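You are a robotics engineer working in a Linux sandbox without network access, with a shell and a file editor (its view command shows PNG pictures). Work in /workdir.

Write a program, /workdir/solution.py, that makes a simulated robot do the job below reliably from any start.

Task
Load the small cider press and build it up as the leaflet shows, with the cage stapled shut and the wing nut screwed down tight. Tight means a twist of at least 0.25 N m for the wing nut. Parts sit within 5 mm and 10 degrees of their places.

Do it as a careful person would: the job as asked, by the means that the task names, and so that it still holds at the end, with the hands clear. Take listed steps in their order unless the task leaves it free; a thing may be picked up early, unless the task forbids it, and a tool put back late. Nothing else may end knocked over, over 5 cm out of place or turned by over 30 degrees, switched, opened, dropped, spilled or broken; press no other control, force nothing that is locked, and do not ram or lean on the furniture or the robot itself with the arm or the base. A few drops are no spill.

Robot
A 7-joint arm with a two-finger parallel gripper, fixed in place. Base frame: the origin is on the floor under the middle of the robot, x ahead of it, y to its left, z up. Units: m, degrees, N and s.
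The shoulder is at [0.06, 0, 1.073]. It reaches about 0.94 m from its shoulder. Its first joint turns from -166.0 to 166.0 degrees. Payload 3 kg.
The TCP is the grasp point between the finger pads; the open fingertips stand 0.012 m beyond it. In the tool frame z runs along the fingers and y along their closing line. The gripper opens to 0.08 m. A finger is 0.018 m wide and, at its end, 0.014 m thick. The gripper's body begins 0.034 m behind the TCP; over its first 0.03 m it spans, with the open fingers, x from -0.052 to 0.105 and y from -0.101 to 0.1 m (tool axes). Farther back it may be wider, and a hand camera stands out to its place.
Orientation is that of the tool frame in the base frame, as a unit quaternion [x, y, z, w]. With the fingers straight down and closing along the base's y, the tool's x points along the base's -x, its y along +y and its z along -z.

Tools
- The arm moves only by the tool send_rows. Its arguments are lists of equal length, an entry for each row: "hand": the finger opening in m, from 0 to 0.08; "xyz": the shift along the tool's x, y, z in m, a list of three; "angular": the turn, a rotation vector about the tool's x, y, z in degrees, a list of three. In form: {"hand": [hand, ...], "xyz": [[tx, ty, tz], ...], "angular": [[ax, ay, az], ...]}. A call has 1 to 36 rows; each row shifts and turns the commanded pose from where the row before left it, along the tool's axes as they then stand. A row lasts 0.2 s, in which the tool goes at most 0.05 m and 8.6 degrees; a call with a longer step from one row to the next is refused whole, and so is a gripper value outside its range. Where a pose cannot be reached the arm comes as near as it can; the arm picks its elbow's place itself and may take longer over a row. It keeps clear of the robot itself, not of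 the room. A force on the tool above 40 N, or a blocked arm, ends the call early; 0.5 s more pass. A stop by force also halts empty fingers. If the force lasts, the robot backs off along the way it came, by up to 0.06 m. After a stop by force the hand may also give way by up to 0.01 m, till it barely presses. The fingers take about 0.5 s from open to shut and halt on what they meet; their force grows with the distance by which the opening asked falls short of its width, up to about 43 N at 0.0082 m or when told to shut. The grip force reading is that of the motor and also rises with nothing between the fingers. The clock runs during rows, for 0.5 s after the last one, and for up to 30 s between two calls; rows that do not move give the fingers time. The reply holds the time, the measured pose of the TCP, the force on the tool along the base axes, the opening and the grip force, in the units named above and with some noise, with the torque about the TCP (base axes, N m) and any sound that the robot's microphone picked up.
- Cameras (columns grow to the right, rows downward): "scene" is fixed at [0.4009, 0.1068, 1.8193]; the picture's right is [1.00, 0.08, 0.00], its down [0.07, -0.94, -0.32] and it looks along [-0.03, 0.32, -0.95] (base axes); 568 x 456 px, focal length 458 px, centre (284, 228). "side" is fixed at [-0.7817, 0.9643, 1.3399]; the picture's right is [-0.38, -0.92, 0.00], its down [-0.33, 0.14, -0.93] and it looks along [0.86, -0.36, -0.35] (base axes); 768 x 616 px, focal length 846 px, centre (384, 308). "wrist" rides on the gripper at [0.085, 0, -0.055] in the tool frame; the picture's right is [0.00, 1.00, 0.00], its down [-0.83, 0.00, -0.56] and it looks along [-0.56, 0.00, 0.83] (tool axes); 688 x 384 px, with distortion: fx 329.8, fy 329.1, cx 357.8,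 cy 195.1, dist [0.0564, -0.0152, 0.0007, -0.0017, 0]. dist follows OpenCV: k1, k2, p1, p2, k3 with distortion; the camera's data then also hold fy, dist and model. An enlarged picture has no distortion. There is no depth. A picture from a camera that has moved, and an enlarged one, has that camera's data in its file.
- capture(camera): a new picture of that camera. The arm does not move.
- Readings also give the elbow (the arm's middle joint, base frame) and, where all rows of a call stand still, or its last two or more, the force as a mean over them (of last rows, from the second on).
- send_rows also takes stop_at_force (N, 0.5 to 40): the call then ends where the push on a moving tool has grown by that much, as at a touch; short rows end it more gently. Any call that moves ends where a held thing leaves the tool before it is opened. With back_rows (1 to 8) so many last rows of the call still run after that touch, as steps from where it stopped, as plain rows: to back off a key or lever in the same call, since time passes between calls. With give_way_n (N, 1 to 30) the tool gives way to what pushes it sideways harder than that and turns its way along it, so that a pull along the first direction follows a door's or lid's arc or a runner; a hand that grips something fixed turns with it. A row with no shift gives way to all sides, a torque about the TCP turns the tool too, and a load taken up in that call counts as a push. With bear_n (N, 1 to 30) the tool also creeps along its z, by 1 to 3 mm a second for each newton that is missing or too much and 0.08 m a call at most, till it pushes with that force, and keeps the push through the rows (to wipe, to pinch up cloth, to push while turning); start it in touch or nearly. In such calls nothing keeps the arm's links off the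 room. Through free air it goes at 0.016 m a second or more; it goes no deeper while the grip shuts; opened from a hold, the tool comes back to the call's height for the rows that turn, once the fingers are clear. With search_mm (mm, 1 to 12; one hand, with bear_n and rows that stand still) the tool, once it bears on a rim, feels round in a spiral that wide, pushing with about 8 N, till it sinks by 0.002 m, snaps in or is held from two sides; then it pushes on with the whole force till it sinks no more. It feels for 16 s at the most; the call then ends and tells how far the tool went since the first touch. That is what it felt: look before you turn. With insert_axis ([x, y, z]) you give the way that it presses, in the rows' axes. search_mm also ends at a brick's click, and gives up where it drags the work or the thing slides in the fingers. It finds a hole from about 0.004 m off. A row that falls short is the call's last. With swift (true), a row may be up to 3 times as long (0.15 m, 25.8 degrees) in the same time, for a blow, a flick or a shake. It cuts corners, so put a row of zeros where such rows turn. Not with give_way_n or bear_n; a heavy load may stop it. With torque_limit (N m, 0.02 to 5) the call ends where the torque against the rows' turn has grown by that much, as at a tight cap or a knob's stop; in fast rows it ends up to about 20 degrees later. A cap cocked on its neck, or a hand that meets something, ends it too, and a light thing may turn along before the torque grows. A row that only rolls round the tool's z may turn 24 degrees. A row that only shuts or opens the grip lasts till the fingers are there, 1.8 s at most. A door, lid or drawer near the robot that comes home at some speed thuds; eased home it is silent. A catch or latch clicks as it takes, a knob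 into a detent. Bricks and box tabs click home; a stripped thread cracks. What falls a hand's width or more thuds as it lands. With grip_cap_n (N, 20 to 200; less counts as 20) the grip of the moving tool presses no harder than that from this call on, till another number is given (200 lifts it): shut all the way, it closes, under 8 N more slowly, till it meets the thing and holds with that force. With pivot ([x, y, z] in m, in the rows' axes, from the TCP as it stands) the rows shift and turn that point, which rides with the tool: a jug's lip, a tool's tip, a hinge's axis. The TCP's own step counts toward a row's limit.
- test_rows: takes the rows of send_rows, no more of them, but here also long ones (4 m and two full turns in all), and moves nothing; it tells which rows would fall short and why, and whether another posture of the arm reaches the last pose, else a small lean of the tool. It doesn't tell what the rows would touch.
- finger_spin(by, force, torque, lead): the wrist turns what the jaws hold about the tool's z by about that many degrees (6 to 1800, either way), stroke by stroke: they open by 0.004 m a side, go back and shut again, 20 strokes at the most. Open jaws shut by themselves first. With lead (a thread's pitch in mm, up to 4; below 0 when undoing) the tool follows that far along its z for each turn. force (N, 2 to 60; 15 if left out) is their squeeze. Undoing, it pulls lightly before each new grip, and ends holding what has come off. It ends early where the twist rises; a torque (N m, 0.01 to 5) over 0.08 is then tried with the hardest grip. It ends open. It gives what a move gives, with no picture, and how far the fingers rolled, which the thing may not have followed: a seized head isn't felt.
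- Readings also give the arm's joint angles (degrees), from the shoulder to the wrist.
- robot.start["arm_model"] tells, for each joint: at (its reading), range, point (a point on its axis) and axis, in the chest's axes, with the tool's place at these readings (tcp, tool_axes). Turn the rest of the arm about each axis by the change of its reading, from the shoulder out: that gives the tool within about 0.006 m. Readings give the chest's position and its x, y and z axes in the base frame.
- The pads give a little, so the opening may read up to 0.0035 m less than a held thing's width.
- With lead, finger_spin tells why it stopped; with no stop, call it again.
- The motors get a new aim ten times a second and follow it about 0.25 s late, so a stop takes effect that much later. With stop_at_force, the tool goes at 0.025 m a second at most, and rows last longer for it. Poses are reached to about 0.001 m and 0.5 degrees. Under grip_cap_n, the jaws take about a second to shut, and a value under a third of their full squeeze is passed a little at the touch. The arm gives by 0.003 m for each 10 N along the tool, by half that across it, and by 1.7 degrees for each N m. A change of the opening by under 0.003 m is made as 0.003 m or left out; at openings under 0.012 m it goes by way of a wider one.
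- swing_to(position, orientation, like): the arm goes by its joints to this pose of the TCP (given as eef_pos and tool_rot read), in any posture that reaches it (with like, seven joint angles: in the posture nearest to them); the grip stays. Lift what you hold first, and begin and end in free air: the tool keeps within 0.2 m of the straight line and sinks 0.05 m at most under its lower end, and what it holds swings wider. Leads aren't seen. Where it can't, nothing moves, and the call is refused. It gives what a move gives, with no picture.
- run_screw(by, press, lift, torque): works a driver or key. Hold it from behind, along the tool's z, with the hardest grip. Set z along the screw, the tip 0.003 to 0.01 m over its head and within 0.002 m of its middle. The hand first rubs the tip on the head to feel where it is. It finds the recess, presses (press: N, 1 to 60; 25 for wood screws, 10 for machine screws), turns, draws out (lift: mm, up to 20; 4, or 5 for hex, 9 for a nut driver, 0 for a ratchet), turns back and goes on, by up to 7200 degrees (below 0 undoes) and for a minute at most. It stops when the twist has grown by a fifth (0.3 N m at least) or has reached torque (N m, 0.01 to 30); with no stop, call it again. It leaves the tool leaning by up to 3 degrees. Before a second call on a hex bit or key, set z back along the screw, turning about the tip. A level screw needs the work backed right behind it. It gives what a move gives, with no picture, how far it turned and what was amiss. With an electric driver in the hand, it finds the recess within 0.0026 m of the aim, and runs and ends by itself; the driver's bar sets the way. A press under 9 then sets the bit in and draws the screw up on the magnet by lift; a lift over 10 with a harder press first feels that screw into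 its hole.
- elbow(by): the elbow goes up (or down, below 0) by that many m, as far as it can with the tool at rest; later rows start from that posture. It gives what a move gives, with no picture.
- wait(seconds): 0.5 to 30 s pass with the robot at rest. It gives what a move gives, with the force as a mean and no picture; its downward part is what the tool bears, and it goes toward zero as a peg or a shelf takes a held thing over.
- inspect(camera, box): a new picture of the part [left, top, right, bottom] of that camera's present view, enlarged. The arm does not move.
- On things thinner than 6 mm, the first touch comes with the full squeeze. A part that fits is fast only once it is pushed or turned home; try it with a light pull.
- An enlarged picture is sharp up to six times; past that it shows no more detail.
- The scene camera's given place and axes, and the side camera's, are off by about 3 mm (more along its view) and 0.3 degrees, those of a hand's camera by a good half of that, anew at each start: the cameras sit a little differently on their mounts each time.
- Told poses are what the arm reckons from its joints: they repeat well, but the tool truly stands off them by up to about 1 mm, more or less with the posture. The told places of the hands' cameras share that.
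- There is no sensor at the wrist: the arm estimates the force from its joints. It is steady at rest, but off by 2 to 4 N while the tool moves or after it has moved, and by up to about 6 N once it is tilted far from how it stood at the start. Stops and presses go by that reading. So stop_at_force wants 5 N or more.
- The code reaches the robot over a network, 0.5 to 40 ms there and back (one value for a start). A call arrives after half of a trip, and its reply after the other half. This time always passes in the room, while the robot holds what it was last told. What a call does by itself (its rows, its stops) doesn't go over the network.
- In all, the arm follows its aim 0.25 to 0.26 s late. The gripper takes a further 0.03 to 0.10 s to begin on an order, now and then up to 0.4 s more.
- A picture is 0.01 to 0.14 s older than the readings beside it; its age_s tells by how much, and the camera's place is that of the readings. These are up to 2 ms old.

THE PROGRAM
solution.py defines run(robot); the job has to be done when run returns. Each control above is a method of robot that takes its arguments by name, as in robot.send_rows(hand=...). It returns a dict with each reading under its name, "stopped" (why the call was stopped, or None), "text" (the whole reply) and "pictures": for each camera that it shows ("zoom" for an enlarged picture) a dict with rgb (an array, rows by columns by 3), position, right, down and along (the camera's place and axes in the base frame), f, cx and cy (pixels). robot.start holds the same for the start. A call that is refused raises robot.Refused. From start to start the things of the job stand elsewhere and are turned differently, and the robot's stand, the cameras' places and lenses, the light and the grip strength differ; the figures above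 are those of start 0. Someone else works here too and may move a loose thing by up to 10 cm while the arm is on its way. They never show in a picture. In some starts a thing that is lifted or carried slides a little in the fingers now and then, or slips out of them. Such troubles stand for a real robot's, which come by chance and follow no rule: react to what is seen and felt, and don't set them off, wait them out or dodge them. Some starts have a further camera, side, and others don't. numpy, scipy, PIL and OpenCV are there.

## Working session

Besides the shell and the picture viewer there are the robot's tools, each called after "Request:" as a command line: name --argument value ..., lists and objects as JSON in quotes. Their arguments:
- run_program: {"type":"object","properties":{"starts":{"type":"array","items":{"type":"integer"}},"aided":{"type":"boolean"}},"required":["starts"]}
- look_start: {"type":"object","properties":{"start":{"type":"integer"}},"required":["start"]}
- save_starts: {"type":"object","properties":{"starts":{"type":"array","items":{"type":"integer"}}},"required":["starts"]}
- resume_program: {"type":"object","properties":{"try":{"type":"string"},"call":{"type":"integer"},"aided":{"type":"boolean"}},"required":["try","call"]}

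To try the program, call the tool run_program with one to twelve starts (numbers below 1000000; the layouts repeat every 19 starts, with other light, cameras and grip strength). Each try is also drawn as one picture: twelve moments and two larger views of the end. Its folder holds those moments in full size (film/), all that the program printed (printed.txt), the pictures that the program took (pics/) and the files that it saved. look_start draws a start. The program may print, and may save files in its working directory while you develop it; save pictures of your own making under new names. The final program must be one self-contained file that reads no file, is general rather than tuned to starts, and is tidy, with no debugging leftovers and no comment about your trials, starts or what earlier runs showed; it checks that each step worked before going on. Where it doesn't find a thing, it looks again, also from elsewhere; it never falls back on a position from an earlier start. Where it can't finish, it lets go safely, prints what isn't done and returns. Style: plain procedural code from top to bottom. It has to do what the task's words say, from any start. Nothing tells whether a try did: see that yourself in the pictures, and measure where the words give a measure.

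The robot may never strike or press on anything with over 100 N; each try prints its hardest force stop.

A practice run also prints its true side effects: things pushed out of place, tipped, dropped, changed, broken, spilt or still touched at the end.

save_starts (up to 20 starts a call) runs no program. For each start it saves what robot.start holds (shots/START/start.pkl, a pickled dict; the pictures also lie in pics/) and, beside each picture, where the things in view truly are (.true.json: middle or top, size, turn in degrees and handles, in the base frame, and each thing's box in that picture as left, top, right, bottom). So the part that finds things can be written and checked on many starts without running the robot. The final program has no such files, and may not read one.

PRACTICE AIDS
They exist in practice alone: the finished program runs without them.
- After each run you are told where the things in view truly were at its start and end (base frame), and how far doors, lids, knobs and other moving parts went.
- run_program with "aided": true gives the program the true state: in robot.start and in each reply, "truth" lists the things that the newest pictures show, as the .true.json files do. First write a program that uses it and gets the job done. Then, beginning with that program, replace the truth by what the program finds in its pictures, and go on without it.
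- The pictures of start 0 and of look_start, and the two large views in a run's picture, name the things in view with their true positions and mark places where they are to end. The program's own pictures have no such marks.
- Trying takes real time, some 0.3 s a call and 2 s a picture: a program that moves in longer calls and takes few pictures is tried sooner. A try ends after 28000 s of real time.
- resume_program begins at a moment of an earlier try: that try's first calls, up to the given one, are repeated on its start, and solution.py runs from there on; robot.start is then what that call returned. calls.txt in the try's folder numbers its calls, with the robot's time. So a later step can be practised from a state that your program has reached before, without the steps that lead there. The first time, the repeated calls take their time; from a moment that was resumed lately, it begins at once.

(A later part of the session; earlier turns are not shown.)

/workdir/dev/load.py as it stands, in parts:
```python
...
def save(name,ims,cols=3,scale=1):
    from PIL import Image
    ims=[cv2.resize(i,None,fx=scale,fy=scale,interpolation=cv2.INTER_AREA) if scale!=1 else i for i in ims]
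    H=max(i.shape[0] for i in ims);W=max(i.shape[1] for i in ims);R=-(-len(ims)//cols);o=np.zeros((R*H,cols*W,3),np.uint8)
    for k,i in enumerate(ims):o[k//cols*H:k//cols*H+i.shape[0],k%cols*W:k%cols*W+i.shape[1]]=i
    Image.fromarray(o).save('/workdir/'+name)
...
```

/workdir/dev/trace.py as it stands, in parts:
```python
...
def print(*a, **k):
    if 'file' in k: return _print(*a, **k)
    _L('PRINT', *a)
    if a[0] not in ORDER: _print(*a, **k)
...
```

Request:
run_program --starts '[99,100,101,102,103,104,105,106,107,108,109,110]' --aided false

```text
start 99: the program ran to its end; ended at 597 s after 372 calls; force stops 0; side effects: none; picture: runs/067_start99/film.png
truly, at the start (base frame, m): pulp bundle middle [0.036, 0.595, 0.771], turned 132.0 degrees; cage half middle [0.337, 0.651, 0.786], turned 148.0 degrees; cage staple middle [0.163, 0.577, 0.767], turned -25.0 degrees; half-moon board middle [0.449, 0.558, 0.758], turned 62.0 degrees; press block middle [0.209, 0.454, 0.75], turned -78.0 degrees; pulp bundle middle [0.328, 0.292, 0.771], turned 115.0 degrees; cage half middle [0.596, 0.353, 0.786], turned 127.0 degrees; cage staple middle [0.187, 0.628, 0.767], turned -25.0 degrees; half-moon board middle [0.639, 0.017, 0.758], turned -154.0 degrees; press block middle [0.481, 0.167, 0.75], turned 177.0 degrees; pressure plate middle [0.748, 0.075, 0.75], turned 44.0 degrees; wing nut middle [0.713, 0.234, 0.755], turned 108.0 degrees; staple block middle [0.175, 0.602, 0.753], turned -25.0 degrees
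truly, at the end (base frame, m): pulp bundle middle [0.402, 0.403, 0.815], turned 135.0 degrees; cage half middle [0.4, 0.399, 0.83], turned 134.0 degrees; cage staple middle [0.371, 0.476, 0.871], turned -43.0 degrees; half-moon board middle [0.447, 0.447, 0.864], turned -45.0 degrees; press block middle [0.439, 0.411, 0.888], turned -45.0 degrees; pulp bundle middle [0.446, 0.447, 0.815], turned -46.0 degrees; cage half middle [0.448, 0.449, 0.83], turned -44.0 degrees; cage staple middle [0.478, 0.37, 0.871], turned -44.0 degrees; half-moon board middle [0.402, 0.402, 0.864], turned 135.0 degrees; press block middle [0.412, 0.439, 0.888], turned 135.0 degrees; pressure plate middle [0.424, 0.424, 0.908], turned 48.0 degrees; wing nut middle [0.424, 0.424, 0.934], turned 119.0 degrees; leaflet middle [0.624, 0.7, 0.873], turned -44.0 degrees; staple block middle [0.175, 0.602, 0.753], turned -25.0 degrees
The press is built up and the wing nut is tight.

start 100: the program ran to its end; ended at 654 s after 427 calls; force stops 0; side effects: none; picture: runs/067_start100/film.png
truly, at the start (base frame, m): pulp bundle middle [0.146, 0.365, 0.771], turned 172.0 degrees; cage half middle [0.075, 0.587, 0.786], turned 30.0 degrees; cage staple middle [-0.133, 0.478, 0.767], turned 2.0 degrees; half-moon board middle [0.252, 0.677, 0.758], turned 32.0 degrees; press block middle [0.021, 0.447, 0.75], turned -140.0 degrees; pulp bundle middle [0.61, 0.338, 0.771], turned 4.0 degrees; cage half middle [0.421, 0.592, 0.786], turned 17.0 degrees; cage staple middle [-0.135, 0.534, 0.767], turned 2.0 degrees; half-moon board middle [0.479, 0.479, 0.758], turned 164.0 degrees; press block middle [0.408, 0.359, 0.75], turned 18.0 degrees; pressure plate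 middle [0.676, 0.618, 0.75], turned 118.0 degrees; wing nut middle [0.608, 0.471, 0.755], turned -45.0 degrees
truly, at the end (base frame, m): pulp bundle middle [0.251, 0.47, 0.815], turned 180.0 degrees; cage half middle [0.251, 0.535, 0.83], turned 1.0 degrees; cage staple middle [0.176, 0.499, 0.871], turned -1.0 degrees; half-moon board middle [0.251, 0.532, 0.864], turned 0.0 degrees; press block middle [0.27, 0.501, 0.888], turned 179.0 degrees; pulp bundle middle [0.249, 0.532, 0.815], turned 1.0 degrees; cage half middle [0.251, 0.465, 0.83], turned -180.0 degrees; cage staple middle [0.327, 0.501, 0.871], turned 0.0 degrees; half-moon board middle [0.251, 0.468, 0.864], turned -180.0 degrees; press block middle [0.232, 0.5, 0.888], turned -1.0 degrees; pressure plate middle [0.251, 0.501, 0.908], turned 106.0 degrees; wing nut middle [0.25, 0.5, 0.934], turned -16.0 degrees; leaflet middle [0.303, 0.852, 0.873], turned 2.0 degrees
The press is built up and the wing nut is tight.

start 101: the program ran to its end; ended at 682 s after 418 calls; force stops 0; side effects: none; picture: runs/067_start101/film.png
truly, at the start (base frame, m): pulp bundle middle [0.218, 0.456, 0.771], turned 129.0 degrees; cage half middle [0.346, 0.686, 0.786], turned 149.0 degrees; cage staple middle [-0.001, 0.723, 0.767], turned -49.0 degrees; half-moon board middle [0.217, 0.635, 0.758], turned 117.0 degrees; press block middle [0.359, 0.808, 0.75], turned 32.0 degrees; pulp bundle middle [0.43, 0.258, 0.771], turned -36.0 degrees; cage half middle [0.6, 0.467, 0.786], turned 132.0 degrees; cage staple middle [0.041, 0.76, 0.767], turned -49.0 degrees; half-moon board middle [0.481, 0.384, 0.758], turned 15.0 degrees; press block middle [0.675, 0.131, 0.75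], turned -145.0 degrees; pressure plate middle [0.539, 0.193, 0.75], turned -136.0 degrees; wing nut middle [0.67, 0.37, 0.755], turned -142.0 degrees
truly, at the end (base frame, m): pulp bundle middle [0.368, 0.51, 0.815], turned 135.0 degrees; cage half middle [0.414, 0.554, 0.83], turned -45.0 degrees; cage staple middle [0.335, 0.583, 0.871], turned -49.0 degrees; half-moon board middle [0.365, 0.508, 0.864], turned 135.0 degrees; press block middle [0.402, 0.517, 0.888], turned 134.0 degrees; pulp bundle middle [0.411, 0.552, 0.815], turned -45.0 degrees; cage half middle [0.364, 0.505, 0.83], turned 135.0 degrees; cage staple middle [0.443, 0.476, 0.871], turned -48.0 degrees; half-moon board middle [0.412, 0.553, 0.864], turned -45.0 degrees; press block middle [0.375, 0.545, 0.888], turned -46.0 degrees; pressure plate middle [0.389, 0.531, 0.908], turned -150.0 degrees; wing nut middle [0.389, 0.53, 0.934], turned -157.0 degrees; leaflet middle [0.695, 0.725, 0.873], turned -49.0 degrees
The press is built up and the wing nut is tight.

start 102: the program ran to its end; ended at 633 s after 417 calls; force stops 0; side effects: none; picture: runs/067_start102/film.png
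truly, at the start (base frame, m): pulp bundle middle [0.293, 0.429, 0.771], turned 150.0 degrees; cage half middle [0.554, 0.575, 0.786], turned -47.0 degrees; cage staple middle [0.284, 0.623, 0.767], turned -10.0 degrees; half-moon board middle [0.189, 0.746, 0.758], turned -117.0 degrees; press block middle [0.082, 0.637, 0.75], turned -128.0 degrees; pulp bundle middle [0.519, 0.189, 0.771], turned 124.0 degrees; cage half middle [0.662, 0.385, 0.786], turned -37.0 degrees; cage staple middle [0.294, 0.678, 0.767], turned -10.0 degrees; half-moon board middle [0.574, 0.307, 0.758], turned -77.0 degrees; press block middle [0.378, 0.309, 0.75], turned 46.0 degrees; pressure plate middle [0.764, 0.18, 0.75], turned 123.0 degrees; wing nut middle [0.689, 0.498, 0.755], turned -24.0 degrees
truly, at the end (base frame, m): pulp bundle middle [0.482, 0.482, 0.815], turned -46.0 degrees; cage half middle [0.484, 0.485, 0.83], turned -46.0 degrees; cage staple middle [0.406, 0.514, 0.871], turned -42.0 degrees; half-moon board middle [0.438, 0.437, 0.864], turned 135.0 degrees; press block middle [0.447, 0.474, 0.888], turned -43.0 degrees; pulp bundle middle [0.438, 0.439, 0.815], turned 134.0 degrees; cage half middle [0.436, 0.435, 0.83], turned 135.0 degrees; cage staple middle [0.513, 0.406, 0.871], turned 136.0 degrees; half-moon board middle [0.481, 0.484, 0.864], turned -45.0 degrees; press block middle [0.474, 0.447, 0.888], turned 138.0 degrees; pressure plate middle [0.46, 0.46, 0.908], turned 127.0 degrees; wing nut middle [0.46, 0.46, 0.934], turned -32.0 degrees; staple block middle [0.289, 0.651, 0.753], turned -10.0 degrees; leaflet middle [0.72, 0.68, 0.873], turned -49.0 degrees
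The press is built up and the wing nut is tight.

start 103: the program ran to its end; ended at 688 s after 437 calls; force stops 0; side effects: none; picture: runs/067_start103/film.png
truly, at the start (base frame, m): pulp bundle middle [0.629, 0.229, 0.771], turned -38.0 degrees; cage half middle [0.852, 0.17, 0.786], turned 34.0 degrees; cage staple middle [0.74, 0.297, 0.767], turned -65.0 degrees; half-moon board middle [0.856, -0.005, 0.758], turned 39.0 degrees; press block middle [0.778, 0.439, 0.75], turned -146.0 degrees; pulp bundle middle [0.547, 0.037, 0.771], turned 107.0 degrees; cage half middle [0.712, -0.402, 0.786], turned -84.0 degrees; cage staple middle [0.791, 0.32, 0.767], turned -65.0 degrees; half-moon board middle [0.919, -0.215, 0.758], turned -171.0 degrees; press block middle [0.671, -0.149, 0.75], turned -84.0 degrees; pressure plate middle [0.565, -0.218, 0.75], turned 153.0 degrees; wing nut middle [0.561, -0.424, 0.755], turned 52.0 degrees
truly, at the end (base frame, m): pulp bundle middle [0.732, 0.0, 0.815], turned -90.0 degrees; cage half middle [0.665, 0.0, 0.83], turned 91.0 degrees; cage staple middle [0.699, 0.076, 0.871], turned -92.0 degrees; half-moon board middle [0.669, 0.0, 0.864], turned 90.0 degrees; press block middle [0.701, 0.019, 0.888], turned -90.0 degrees; pulp bundle middle [0.669, 0.0, 0.815], turned 91.0 degrees; cage half middle [0.736, 0.0, 0.83], turned -89.0 degrees; cage staple middle [0.702, -0.075, 0.871], turned -92.0 degrees; half-moon board middle [0.732, 0.001, 0.864], turned -90.0 degrees; press block middle [0.701, -0.019, 0.888], turned -89.0 degrees; pressure plate middle [0.701, 0.0, 0.908], turned 140.0 degrees; wing nut middle [0.7, 0.0, 0.934], turned 77.0 degrees; leaflet middle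 [1.058, 0.058, 0.873], turned -91.0 degrees; staple block middle [0.767, 0.309, 0.753], turned -65.0 degrees
The press is built up and the wing nut is tight.

start 104: the program ran to its end; ended at 1013 s after 630 calls; force stops 0; side effects: none; picture: runs/067_start104/film.png
truly, at the start (base frame, m): pulp bundle middle [0.542, 0.254, 0.771], turned 71.0 degrees; cage half middle [0.84, 0.386, 0.786], turned -31.0 degrees; cage staple middle [0.619, 0.449, 0.767], turned -103.0 degrees; half-moon board middle [0.869, 0.214, 0.758], turned -136.0 degrees; press block middle [0.667, 0.211, 0.75], turned -83.0 degrees; pulp bundle middle [0.625, -0.129, 0.771], turned -123.0 degrees; cage half middle [0.844, 0.032, 0.786], turned -122.0 degrees; cage staple middle [0.673, 0.436, 0.767], turned -103.0 degrees; half-moon board middle [0.61, -0.285, 0.758], turned -39.0 degrees; press block middle [0.581, 0.106, 0.75], turned 113.0 degrees; pressure plate middle [0.785, -0.355, 0.75], turned 161.0 degrees; wing nut middle [0.81, -0.148, 0.755], turned -53.0 degrees
truly, at the end (base frame, m): pulp bundle middle [0.669, 0.049, 0.815], turned 91.0 degrees; cage half middle [0.735, 0.05, 0.83], turned -90.0 degrees; cage staple middle [0.701, 0.125, 0.871], turned -88.0 degrees; half-moon board middle [0.67, 0.048, 0.864], turned 90.0 degrees; press block middle [0.7, 0.068, 0.888], turned -87.0 degrees; pulp bundle middle [0.732, 0.05, 0.815], turned -90.0 degrees; cage half middle [0.665, 0.049, 0.83], turned 90.0 degrees; cage staple middle [0.7, -0.027, 0.871], turned -87.0 degrees; half-moon board middle [0.733, 0.051, 0.864], turned -90.0 degrees; press block middle [0.701, 0.03, 0.888], turned 93.0 degrees; pressure plate middle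 [0.7, 0.05, 0.908], turned 152.0 degrees; wing nut middle [0.7, 0.05, 0.934], turned -166.0 degrees; leaflet middle [1.05, 0.055, 0.873], turned -93.0 degrees
The press is built up and the wing nut is tight.

start 105: the program ran to its end; ended at 624 s after 404 calls; force stops 0; side effects: none; picture: runs/067_start105/film.png
truly, at the start (base frame, m): pulp bundle middle [0.4, 0.383, 0.771], turned 67.0 degrees; cage half middle [0.359, 0.776, 0.786], turned -50.0 degrees; cage staple middle [0.174, 0.595, 0.767], turned -68.0 degrees; half-moon board middle [0.338, 0.477, 0.758], turned -155.0 degrees; press block middle [0.155, 0.711, 0.75], turned 104.0 degrees; pulp bundle middle [0.536, 0.246, 0.771], turned -125.0 degrees; cage half middle [0.793, 0.352, 0.786], turned 128.0 degrees; cage staple middle [0.226, 0.616, 0.767], turned -68.0 degrees; half-moon board middle [0.653, 0.326, 0.758], turned 145.0 degrees; press block middle [0.629, 0.154, 0.75], turned 118.0 degrees; pressure plate middle [0.708, 0.039, 0.75], turned -44.0 degrees; wing nut middle [0.789, 0.087, 0.755], turned -109.0 degrees; staple block middle [0.2, 0.605, 0.753], turned -68.0 degrees
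truly, at the end (base frame, m): pulp bundle middle [0.508, 0.438, 0.815], turned 134.0 degrees; cage half middle [0.556, 0.484, 0.83], turned -45.0 degrees; cage staple middle [0.478, 0.513, 0.871], turned 137.0 degrees; half-moon board middle [0.555, 0.481, 0.865], turned -46.0 degrees; press block middle [0.519, 0.472, 0.888], turned 135.0 degrees; pulp bundle middle [0.553, 0.482, 0.815], turned -45.0 degrees; cage half middle [0.506, 0.434, 0.83], turned 134.0 degrees; cage staple middle [0.584, 0.405, 0.871], turned -43.0 degrees; half-moon board middle [0.509, 0.437, 0.864], turned 135.0 degrees; press block middle [0.545, 0.445, 0.888], turned -45.0 degrees; pressure plate middle [0.531, 0.46, 0.908], turned -58.0 degrees; wing nut middle [0.53, 0.46, 0.934], turned -121.0 degrees; leaflet middle [0.739, 0.712, 0.873], turned -49.0 degrees
The press is built up and the wing nut is tight.

start 106: the program ran to its end; ended at 684 s after 431 calls; force stops 0; side effects: none; picture: runs/067_start106/film.png
truly, at the start (base frame, m): pulp bundle middle [0.228, 0.522, 0.771], turned 35.0 degrees; cage half middle [0.36, 0.704, 0.786], turned 137.0 degrees; cage staple middle [0.191, 0.753, 0.767], turned -23.0 degrees; half-moon board middle [0.314, 0.385, 0.758], turned 1.0 degrees; press block middle [0.155, 0.607, 0.75], turned -121.0 degrees; pulp bundle middle [0.626, 0.075, 0.771], turned 147.0 degrees; cage half middle [0.659, 0.435, 0.786], turned 47.0 degrees; cage staple middle [0.213, 0.804, 0.767], turned -23.0 degrees; half-moon board middle [0.536, 0.579, 0.758], turned -77.0 degrees; press block middle [0.511, 0.371, 0.75], turned -172.0 degrees; pressure plate middle [0.772, 0.13, 0.75], turned -50.0 degrees; wing nut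 middle [0.484, 0.246, 0.755], turned -39.0 degrees
truly, at the end (base frame, m): pulp bundle middle [0.447, 0.516, 0.815], turned -44.0 degrees; cage half middle [0.4, 0.47, 0.83], turned 135.0 degrees; cage staple middle [0.478, 0.44, 0.871], turned -45.0 degrees; half-moon board middle [0.402, 0.473, 0.864], turned 135.0 degrees; press block middle [0.438, 0.482, 0.888], turned -45.0 degrees; pulp bundle middle [0.402, 0.472, 0.815], turned 135.0 degrees; cage half middle [0.45, 0.519, 0.83], turned -46.0 degrees; cage staple middle [0.371, 0.549, 0.871], turned -45.0 degrees; half-moon board middle [0.447, 0.518, 0.864], turned -45.0 degrees; press block middle [0.411, 0.509, 0.888], turned -45.0 degrees; pressure plate middle [0.423, 0.496, 0.908], turned -45.0 degrees; wing nut middle [0.424, 0.495, 0.934], turned -62.0 degrees; leaflet middle [0.695, 0.719, 0.873], turned -45.0 degrees
The press is built up and the wing nut is tight.

start 107: the program ran to its end; ended at 947 s after 619 calls; force stops 0; side effects: none; picture: runs/067_start107/film.png
truly, at the start (base frame, m): pulp bundle middle [0.246, 0.452, 0.771], turned 155.0 degrees; cage half middle [0.342, 0.731, 0.786], turned -149.0 degrees; cage staple middle [0.111, 0.734, 0.767], turned -7.0 degrees; half-moon board middle [0.409, 0.616, 0.758], turned 134.0 degrees; press block middle [0.155, 0.53, 0.75], turned -61.0 degrees; pulp bundle middle [0.505, 0.288, 0.771], turned 97.0 degrees; cage half middle [0.714, 0.392, 0.786], turned 96.0 degrees; cage staple middle [0.118, 0.789, 0.767], turned -7.0 degrees; half-moon board middle [0.744, 0.101, 0.758], turned -152.0 degrees; press block middle [0.569, 0.339, 0.75], turned 41.0 degrees; pressure plate middle [0.577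, 0.101, 0.75], turned -138.0 degrees; wing nut middle [0.624, 0.21, 0.755], turned -88.0 degrees
truly, at the end (base frame, m): pulp bundle middle [0.403, 0.473, 0.815], turned 134.0 degrees; cage half middle [0.449, 0.52, 0.83], turned -44.0 degrees; cage staple middle [0.37, 0.549, 0.871], turned -44.0 degrees; half-moon board middle [0.447, 0.517, 0.864], turned -45.0 degrees; press block middle [0.438, 0.483, 0.888], turned -46.0 degrees; pulp bundle middle [0.446, 0.517, 0.815], turned -45.0 degrees; cage half middle [0.4, 0.47, 0.83], turned 136.0 degrees; cage staple middle [0.479, 0.442, 0.871], turned -47.0 degrees; half-moon board middle [0.401, 0.472, 0.864], turned 135.0 degrees; press block middle [0.411, 0.51, 0.888], turned -46.0 degrees; pressure plate middle [0.425, 0.495, 0.908], turned -132.0 degrees; wing nut middle [0.424, 0.495, 0.934], turned -94.0 degrees; leaflet middle [0.636, 0.774, 0.873], turned -41.0 degrees
The press is built up and the wing nut is tight.

start 108: the program ran to its end; ended at 570 s after 368 calls; force stops 0; side effects: none; picture: runs/067_start108/film.png
truly, at the start (base frame, m): pulp bundle middle [0.187, 0.453, 0.771], turned -153.0 degrees; cage half middle [0.475, 0.581, 0.786], turned 167.0 degrees; cage staple middle [0.209, 0.668, 0.767], turned -28.0 degrees; half-moon board middle [0.265, 0.564, 0.758], turned 82.0 degrees; press block middle [0.039, 0.604, 0.75], turned -94.0 degrees; pulp bundle middle [0.237, 0.384, 0.771], turned 43.0 degrees; cage half middle [0.591, 0.437, 0.786], turned -156.0 degrees; cage staple middle [0.235, 0.718, 0.767], turned -28.0 degrees; half-moon board middle [0.394, 0.282, 0.758], turned 105.0 degrees; press block middle [0.613, 0.206, 0.75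], turned -65.0 degrees; pressure plate middle [0.625, 0.034, 0.75], turned 119.0 degrees; wing nut middle [0.444, 0.131, 0.755], turned 124.0 degrees
truly, at the end (base frame, m): pulp bundle middle [0.368, 0.438, 0.815], turned 135.0 degrees; cage half middle [0.364, 0.435, 0.83], turned 136.0 degrees; cage staple middle [0.335, 0.512, 0.871], turned -47.0 degrees; half-moon board middle [0.367, 0.437, 0.864], turned 135.0 degrees; press block middle [0.376, 0.474, 0.888], turned -45.0 degrees; pulp bundle middle [0.411, 0.481, 0.815], turned -45.0 degrees; cage half middle [0.414, 0.483, 0.83], turned -44.0 degrees; cage staple middle [0.444, 0.406, 0.871], turned -46.0 degrees; half-moon board middle [0.412, 0.482, 0.864], turned -45.0 degrees; press block middle [0.404, 0.447, 0.888], turned -45.0 degrees; pressure plate middle [0.389, 0.459, 0.908], turned 127.0 degrees; wing nut middle [0.389, 0.46, 0.934], turned 125.0 degrees; leaflet middle [0.662, 0.669, 0.873], turned -45.0 degrees; staple block middle [0.222, 0.693, 0.753], turned -28.0 degrees
The press is built up and the wing nut is tight.

start 109: the program ran to its end; ended at 587 s after 382 calls; force stops 0; side effects: none; picture: runs/067_start109/film.png
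truly, at the start (base frame, m): pulp bundle middle [0.225, 0.594, 0.771], turned 52.0 degrees; cage half middle [0.226, 0.738, 0.786], turned -151.0 degrees; cage staple middle [0.091, 0.584, 0.767], turned -36.0 degrees; half-moon board middle [0.0, 0.734, 0.758], turned -7.0 degrees; press block middle [0.212, 0.48, 0.75], turned 114.0 degrees; pulp bundle middle [0.372, 0.34, 0.771], turned -3.0 degrees; cage half middle [0.532, 0.478, 0.786], turned -137.0 degrees; cage staple middle [0.124, 0.63, 0.767], turned -36.0 degrees; half-moon board middle [0.591, 0.309, 0.758], turned -91.0 degrees; press block middle [0.704, 0.363, 0.75], turned -117.0 degrees; pressure plate middle [0.576, 0.1, 0.75], turned -116.0 degrees; wing nut middle [0.651, 0.477, 0.755], turned -159.0 degrees
truly, at the end (base frame, m): pulp bundle middle [0.366, 0.508, 0.815], turned 135.0 degrees; cage half middle [0.364, 0.505, 0.83], turned 135.0 degrees; cage staple middle [0.336, 0.583, 0.871], turned -46.0 degrees; half-moon board middle [0.412, 0.554, 0.864], turned -45.0 degrees; press block middle [0.376, 0.544, 0.888], turned 135.0 degrees; pulp bundle middle [0.412, 0.553, 0.815], turned -46.0 degrees; cage half middle [0.414, 0.555, 0.83], turned -44.0 degrees; cage staple middle [0.443, 0.476, 0.871], turned -46.0 degrees; half-moon board middle [0.367, 0.509, 0.864], turned 135.0 degrees; press block middle [0.403, 0.518, 0.888], turned -45.0 degrees; pressure plate middle [0.389, 0.531, 0.908], turned -102.0 degrees; wing nut middle [0.389, 0.53, 0.934], turned -176.0 degrees; leaflet middle [0.575, 0.765, 0.873], turned -42.0 degrees; staple block middle [0.108, 0.607, 0.753], turned -36.0 degrees
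The press is built up and the wing nut is tight.

start 110: the program ran to its end; ended at 594 s after 386 calls; force stops 0; side effects: none; picture: runs/067_start110/film.png
truly, at the start (base frame, m): pulp bundle middle [0.165, 0.557, 0.771], turned 38.0 degrees; cage half middle [0.336, 0.6, 0.786], turned -140.0 degrees; cage staple middle [0.14, 0.67, 0.767], turned -15.0 degrees; half-moon board middle [0.401, 0.528, 0.758], turned -139.0 degrees; press block middle [0.012, 0.635, 0.75], turned -66.0 degrees; pulp bundle middle [0.43, 0.219, 0.771], turned 100.0 degrees; cage half middle [0.547, 0.362, 0.786], turned 61.0 degrees; cage staple middle [0.154, 0.724, 0.767], turned -15.0 degrees; half-moon board middle [0.568, 0.17, 0.758], turned 52.0 degrees; press block middle [0.63, 0.05, 0.75], turned 25.0 degrees; pressure plate middle [0.808, 0.202, 0.75], turned 64.0 degrees; wing nut middle [0.682, 0.21, 0.755], turned 163.0 degrees
truly, at the end (base frame, m): pulp bundle middle [0.41, 0.411, 0.815], turned -44.0 degrees; cage half middle [0.364, 0.364, 0.83], turned 135.0 degrees; cage staple middle [0.336, 0.443, 0.871], turned -45.0 degrees; half-moon board middle [0.412, 0.412, 0.864], turned -46.0 degrees; press block middle [0.403, 0.376, 0.888], turned -41.0 degrees; pulp bundle middle [0.367, 0.366, 0.815], turned 134.0 degrees; cage half middle [0.414, 0.413, 0.83], turned -46.0 degrees; cage staple middle [0.441, 0.335, 0.871], turned -46.0 degrees; half-moon board middle [0.367, 0.365, 0.864], turned 134.0 degrees; press block middle [0.376, 0.402, 0.888], turned 136.0 degrees; pressure plate middle [0.39, 0.388, 0.908], turned 78.0 degrees; wing nut middle [0.389, 0.389, 0.934], turned 153.0 degrees; leaflet middle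 [0.601, 0.676, 0.873], turned -41.0 degrees
The press is built up and the wing nut is tight.
```

View /workdir/runs/067_start104/film.png

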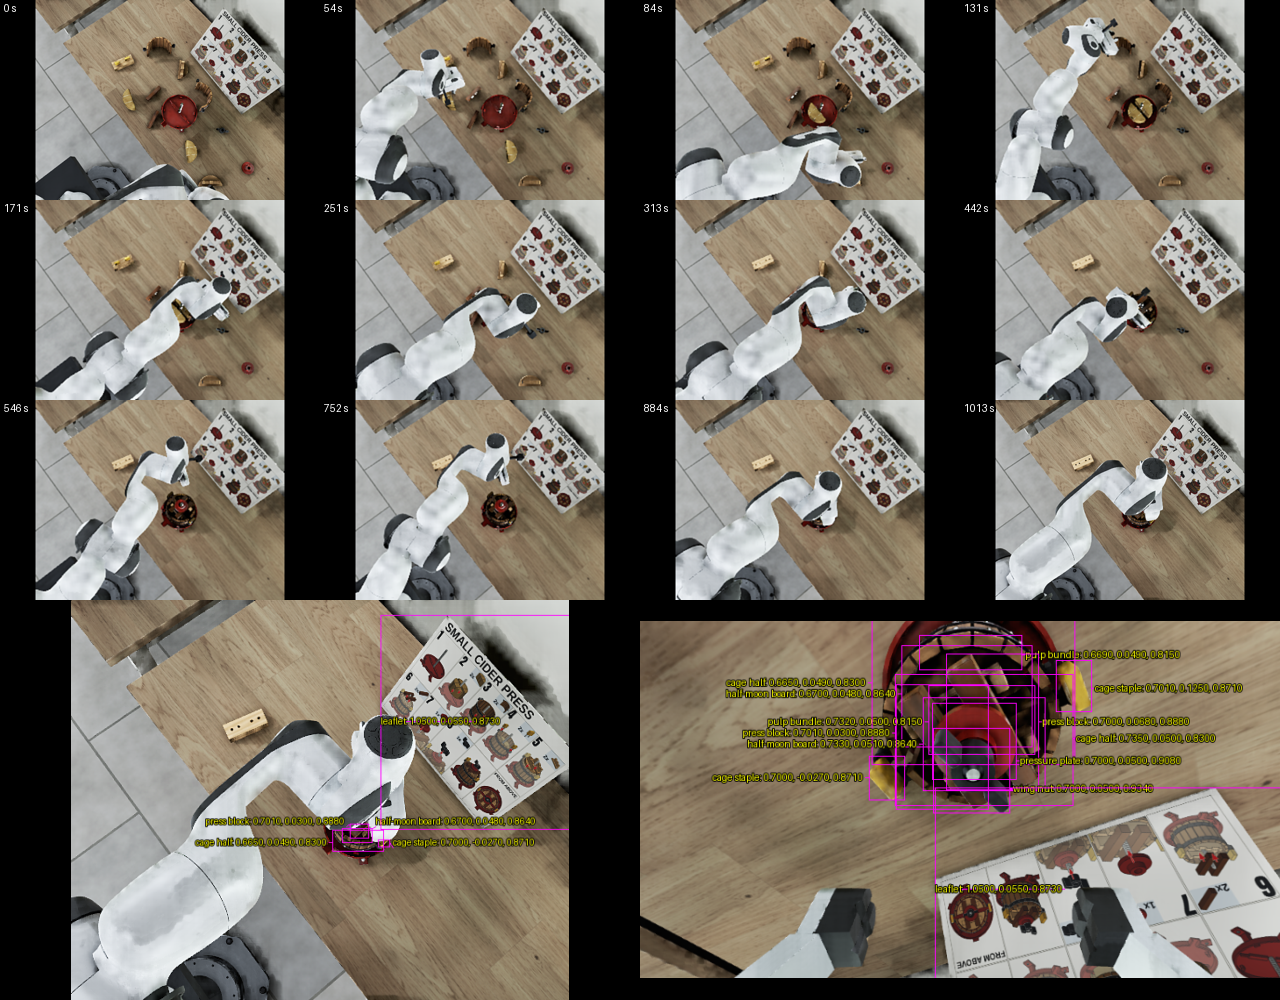

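View /workdir/runs/067_start107/film.png

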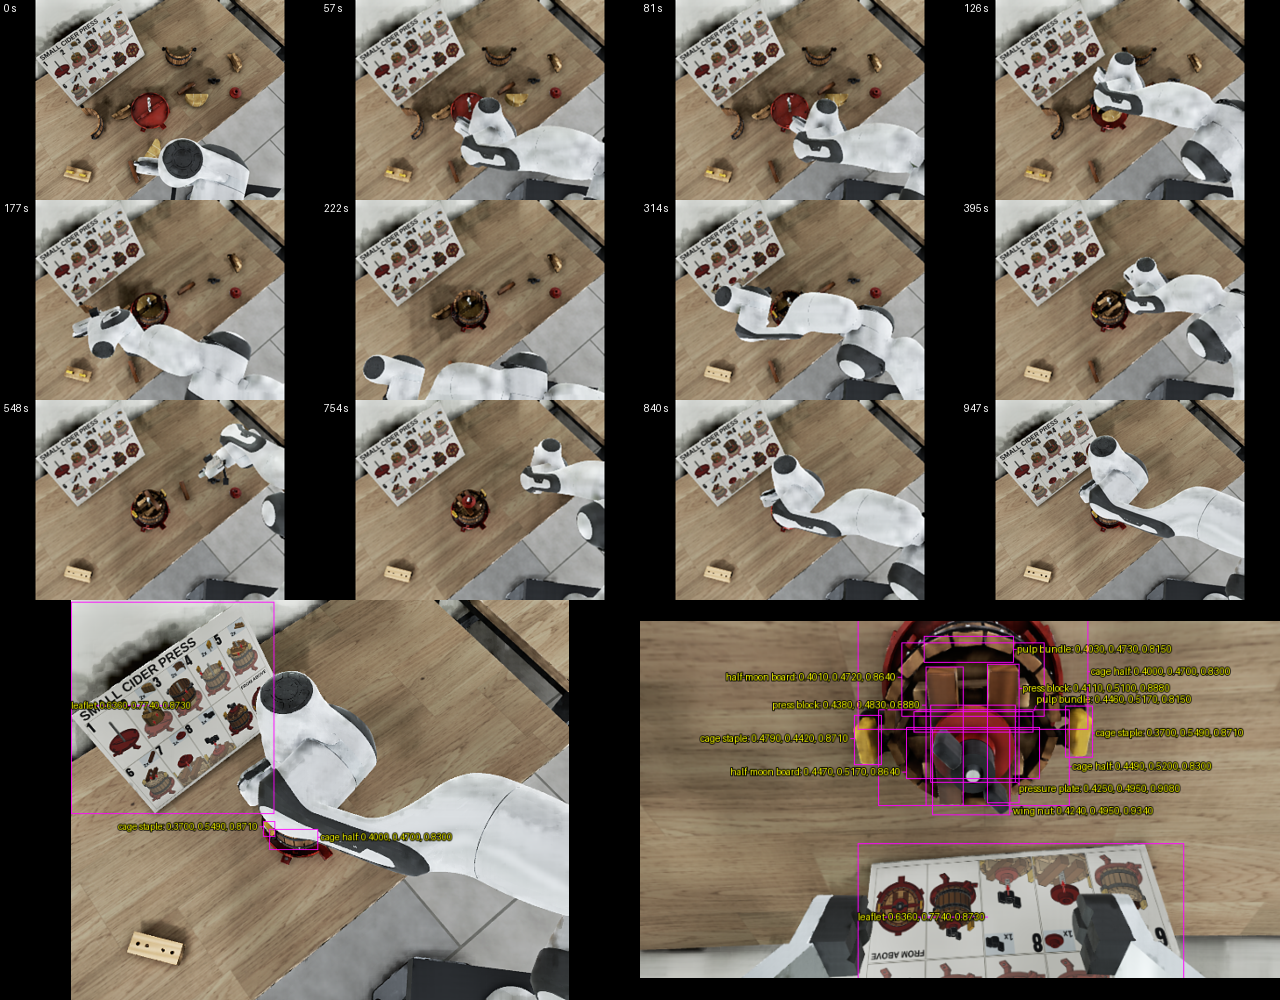

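```bash
cd /workdir; ls runs/067_start104 | head; head -c 1200 runs/067_start104/calls.txt; echo; for s in 99 100 101 102 103 104 105 106 107 108 109 110; do echo -n "$s: "; grep -c "grip_cap_n" runs/067_start$s/calls.txt; done
```

```text
calls.txt
film
film.png
pics
printed.txt
solution.py
1 1.4 s send_rows
2 2.5 s swing_to
3 3.6 s swing_to
4 4.7 s swing_to
5 5.7 s swing_to
6 8.0 s send_rows
7 8.9 s swing_to
8 9.9 s swing_to
9 10.0 s inspect
10 10.0 s inspect
11 10.1 s inspect
12 10.2 s inspect
13 10.2 s inspect
14 10.3 s inspect
15 10.3 s inspect
16 10.4 s inspect
17 10.4 s inspect
18 27.2 s send_rows
19 28.3 s swing_to
20 29.4 s swing_to
21 30.4 s swing_to
22 31.4 s swing_to
23 32.4 s swing_to
24 32.4 s inspect
25 35.5 s send_rows
26 35.5 s inspect
27 38.7 s send_rows
28 38.7 s inspect
29 47.9 s send_rows
30 49.7 s swing_to
31 50.7 s swing_to
32 51.6 s send_rows
33 51.7 s inspect
34 54.4 s send_rows
35 54.5 s inspect
36 56.4 s send_rows
37 57.4 s send_rows
38 58.8 s send_rows
39 60.8 s send_rows
40 60.8 s inspect
41 63.9 s send_rows
42 63.9 s inspect
43 66.0 s send_rows
44 66.9 s send_rows
45 67.8 s send_rows
46 69.8 s send_rows
47 70.7 s send_rows
48 72.3 s send_rows
49 73.5 s send_rows
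50 73.5 s inspect
51 83.8 s send_rows
52 84.8 s swing_to
53 85.8 s swing_to
54 86.8 s swing_to
55 87.7 s send_rows
56 87.8 s inspect
57 90.5 s send_rows
58 90.5 s inspect
59 92.5 s send_rows
60 93.4 s send_rows
61 94.9 s send_rows
62 96.8 s send_rows
63 96.9 s inspect
64 100.4 s se
99: 0
100: 0
101: 0
102: 0
103: 0
104: 0
105: 0
106: 0
107: 0
108: 0
109: 0
110: 0
```

```bash
cd /workdir && ls runs/067_start104/pics | wc -l; ls runs/067_start104/pics | tail -5; awk '$2>480 && $2<850' runs/067_start104/calls.txt | sed -n '1p;$p'; awk '$2>380 && $2<800' runs/067_start107/calls.txt | sed -n '1p;$p'; ls runs/067_start104/pics | grep png | sed 's/^[0-9]*_//' | sort | uniq -c; for s in 99 100 101 102 103 104 105 106 107 108 109 110; do echo -n "$s: "; grep -c "capture" runs/067_start$s/calls.txt; done; cat mont.py
```

```text
278
658_zoom.png
666_zoom.json
666_zoom.png
677_zoom.json
677_zoom.png
301 480.4 s send_rows
525 849.3 s send_rows
246 382.8 s send_rows
524 799.1 s send_rows
      1 scene.png
      1 side.png
      1 wrist.png
    136 zoom.png
99: 0
100: 0
101: 0
102: 0
103: 0
104: 0
105: 0
106: 0
107: 0
108: 0
109: 0
110: 0
import sys
from PIL import Image
def mont(files,cols,out,scale=1):
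    ims=[Image.open(f).convert('RGB') for f in files]
    ims=[i.resize((int(i.width*scale),int(i.height*scale)),Image.LANCZOS) for i in ims]
    w=max(i.width for i in ims);h=max(i.height for i in ims)
    W=Image.new('RGB',(w*cols,h*((len(ims)+cols-1)//cols)))
    for k,i in enumerate(ims): W.paste(i,(w*(k%cols),h*(k//cols)))
    W.save(out)
if __name__=='__main__':
    mont(sys.argv[4:],int(sys.argv[2]),sys.argv[1],float(sys.argv[3]))
```

```bash
cd /workdir && python3 - <<'E'
import glob, os, re
from PIL import Image, ImageDraw
for s,t0,t1 in ((104,470,860),(107,340,800)):
    d=f'runs/067_start{s}'
    calls=[l.split() for l in open(d+'/calls.txt')]
    ins=[(int(c[0]),float(c[1])) for c in calls if c[3]=='inspect']
    fs=sorted(glob.glob(d+'/pics/*_zoom.png'))
    print(len(ins),len(fs))
    sel=[(f,i) for f,i in zip(fs,ins) if t0<i[1]<t1]
    print(len(sel))
    cols=8; W,H=240,134
    M=Image.new('RGB',(cols*W,H*((len(sel)+cols-1)//cols)))
    for k,(f,i) in enumerate(sel):
        im=Image.open(f).convert('RGB').resize((W,H),Image.LANCZOS); ImageDraw.Draw(im).text((3,3),f'{i[0]} {i[1]:.0f}s',fill='yellow')
        M.paste(im,(W*(k%cols),H*(k//cols)))
    M.save(f'/tmp/m{s}.png')
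E
```

```text
136 136
47
127 127
61
```

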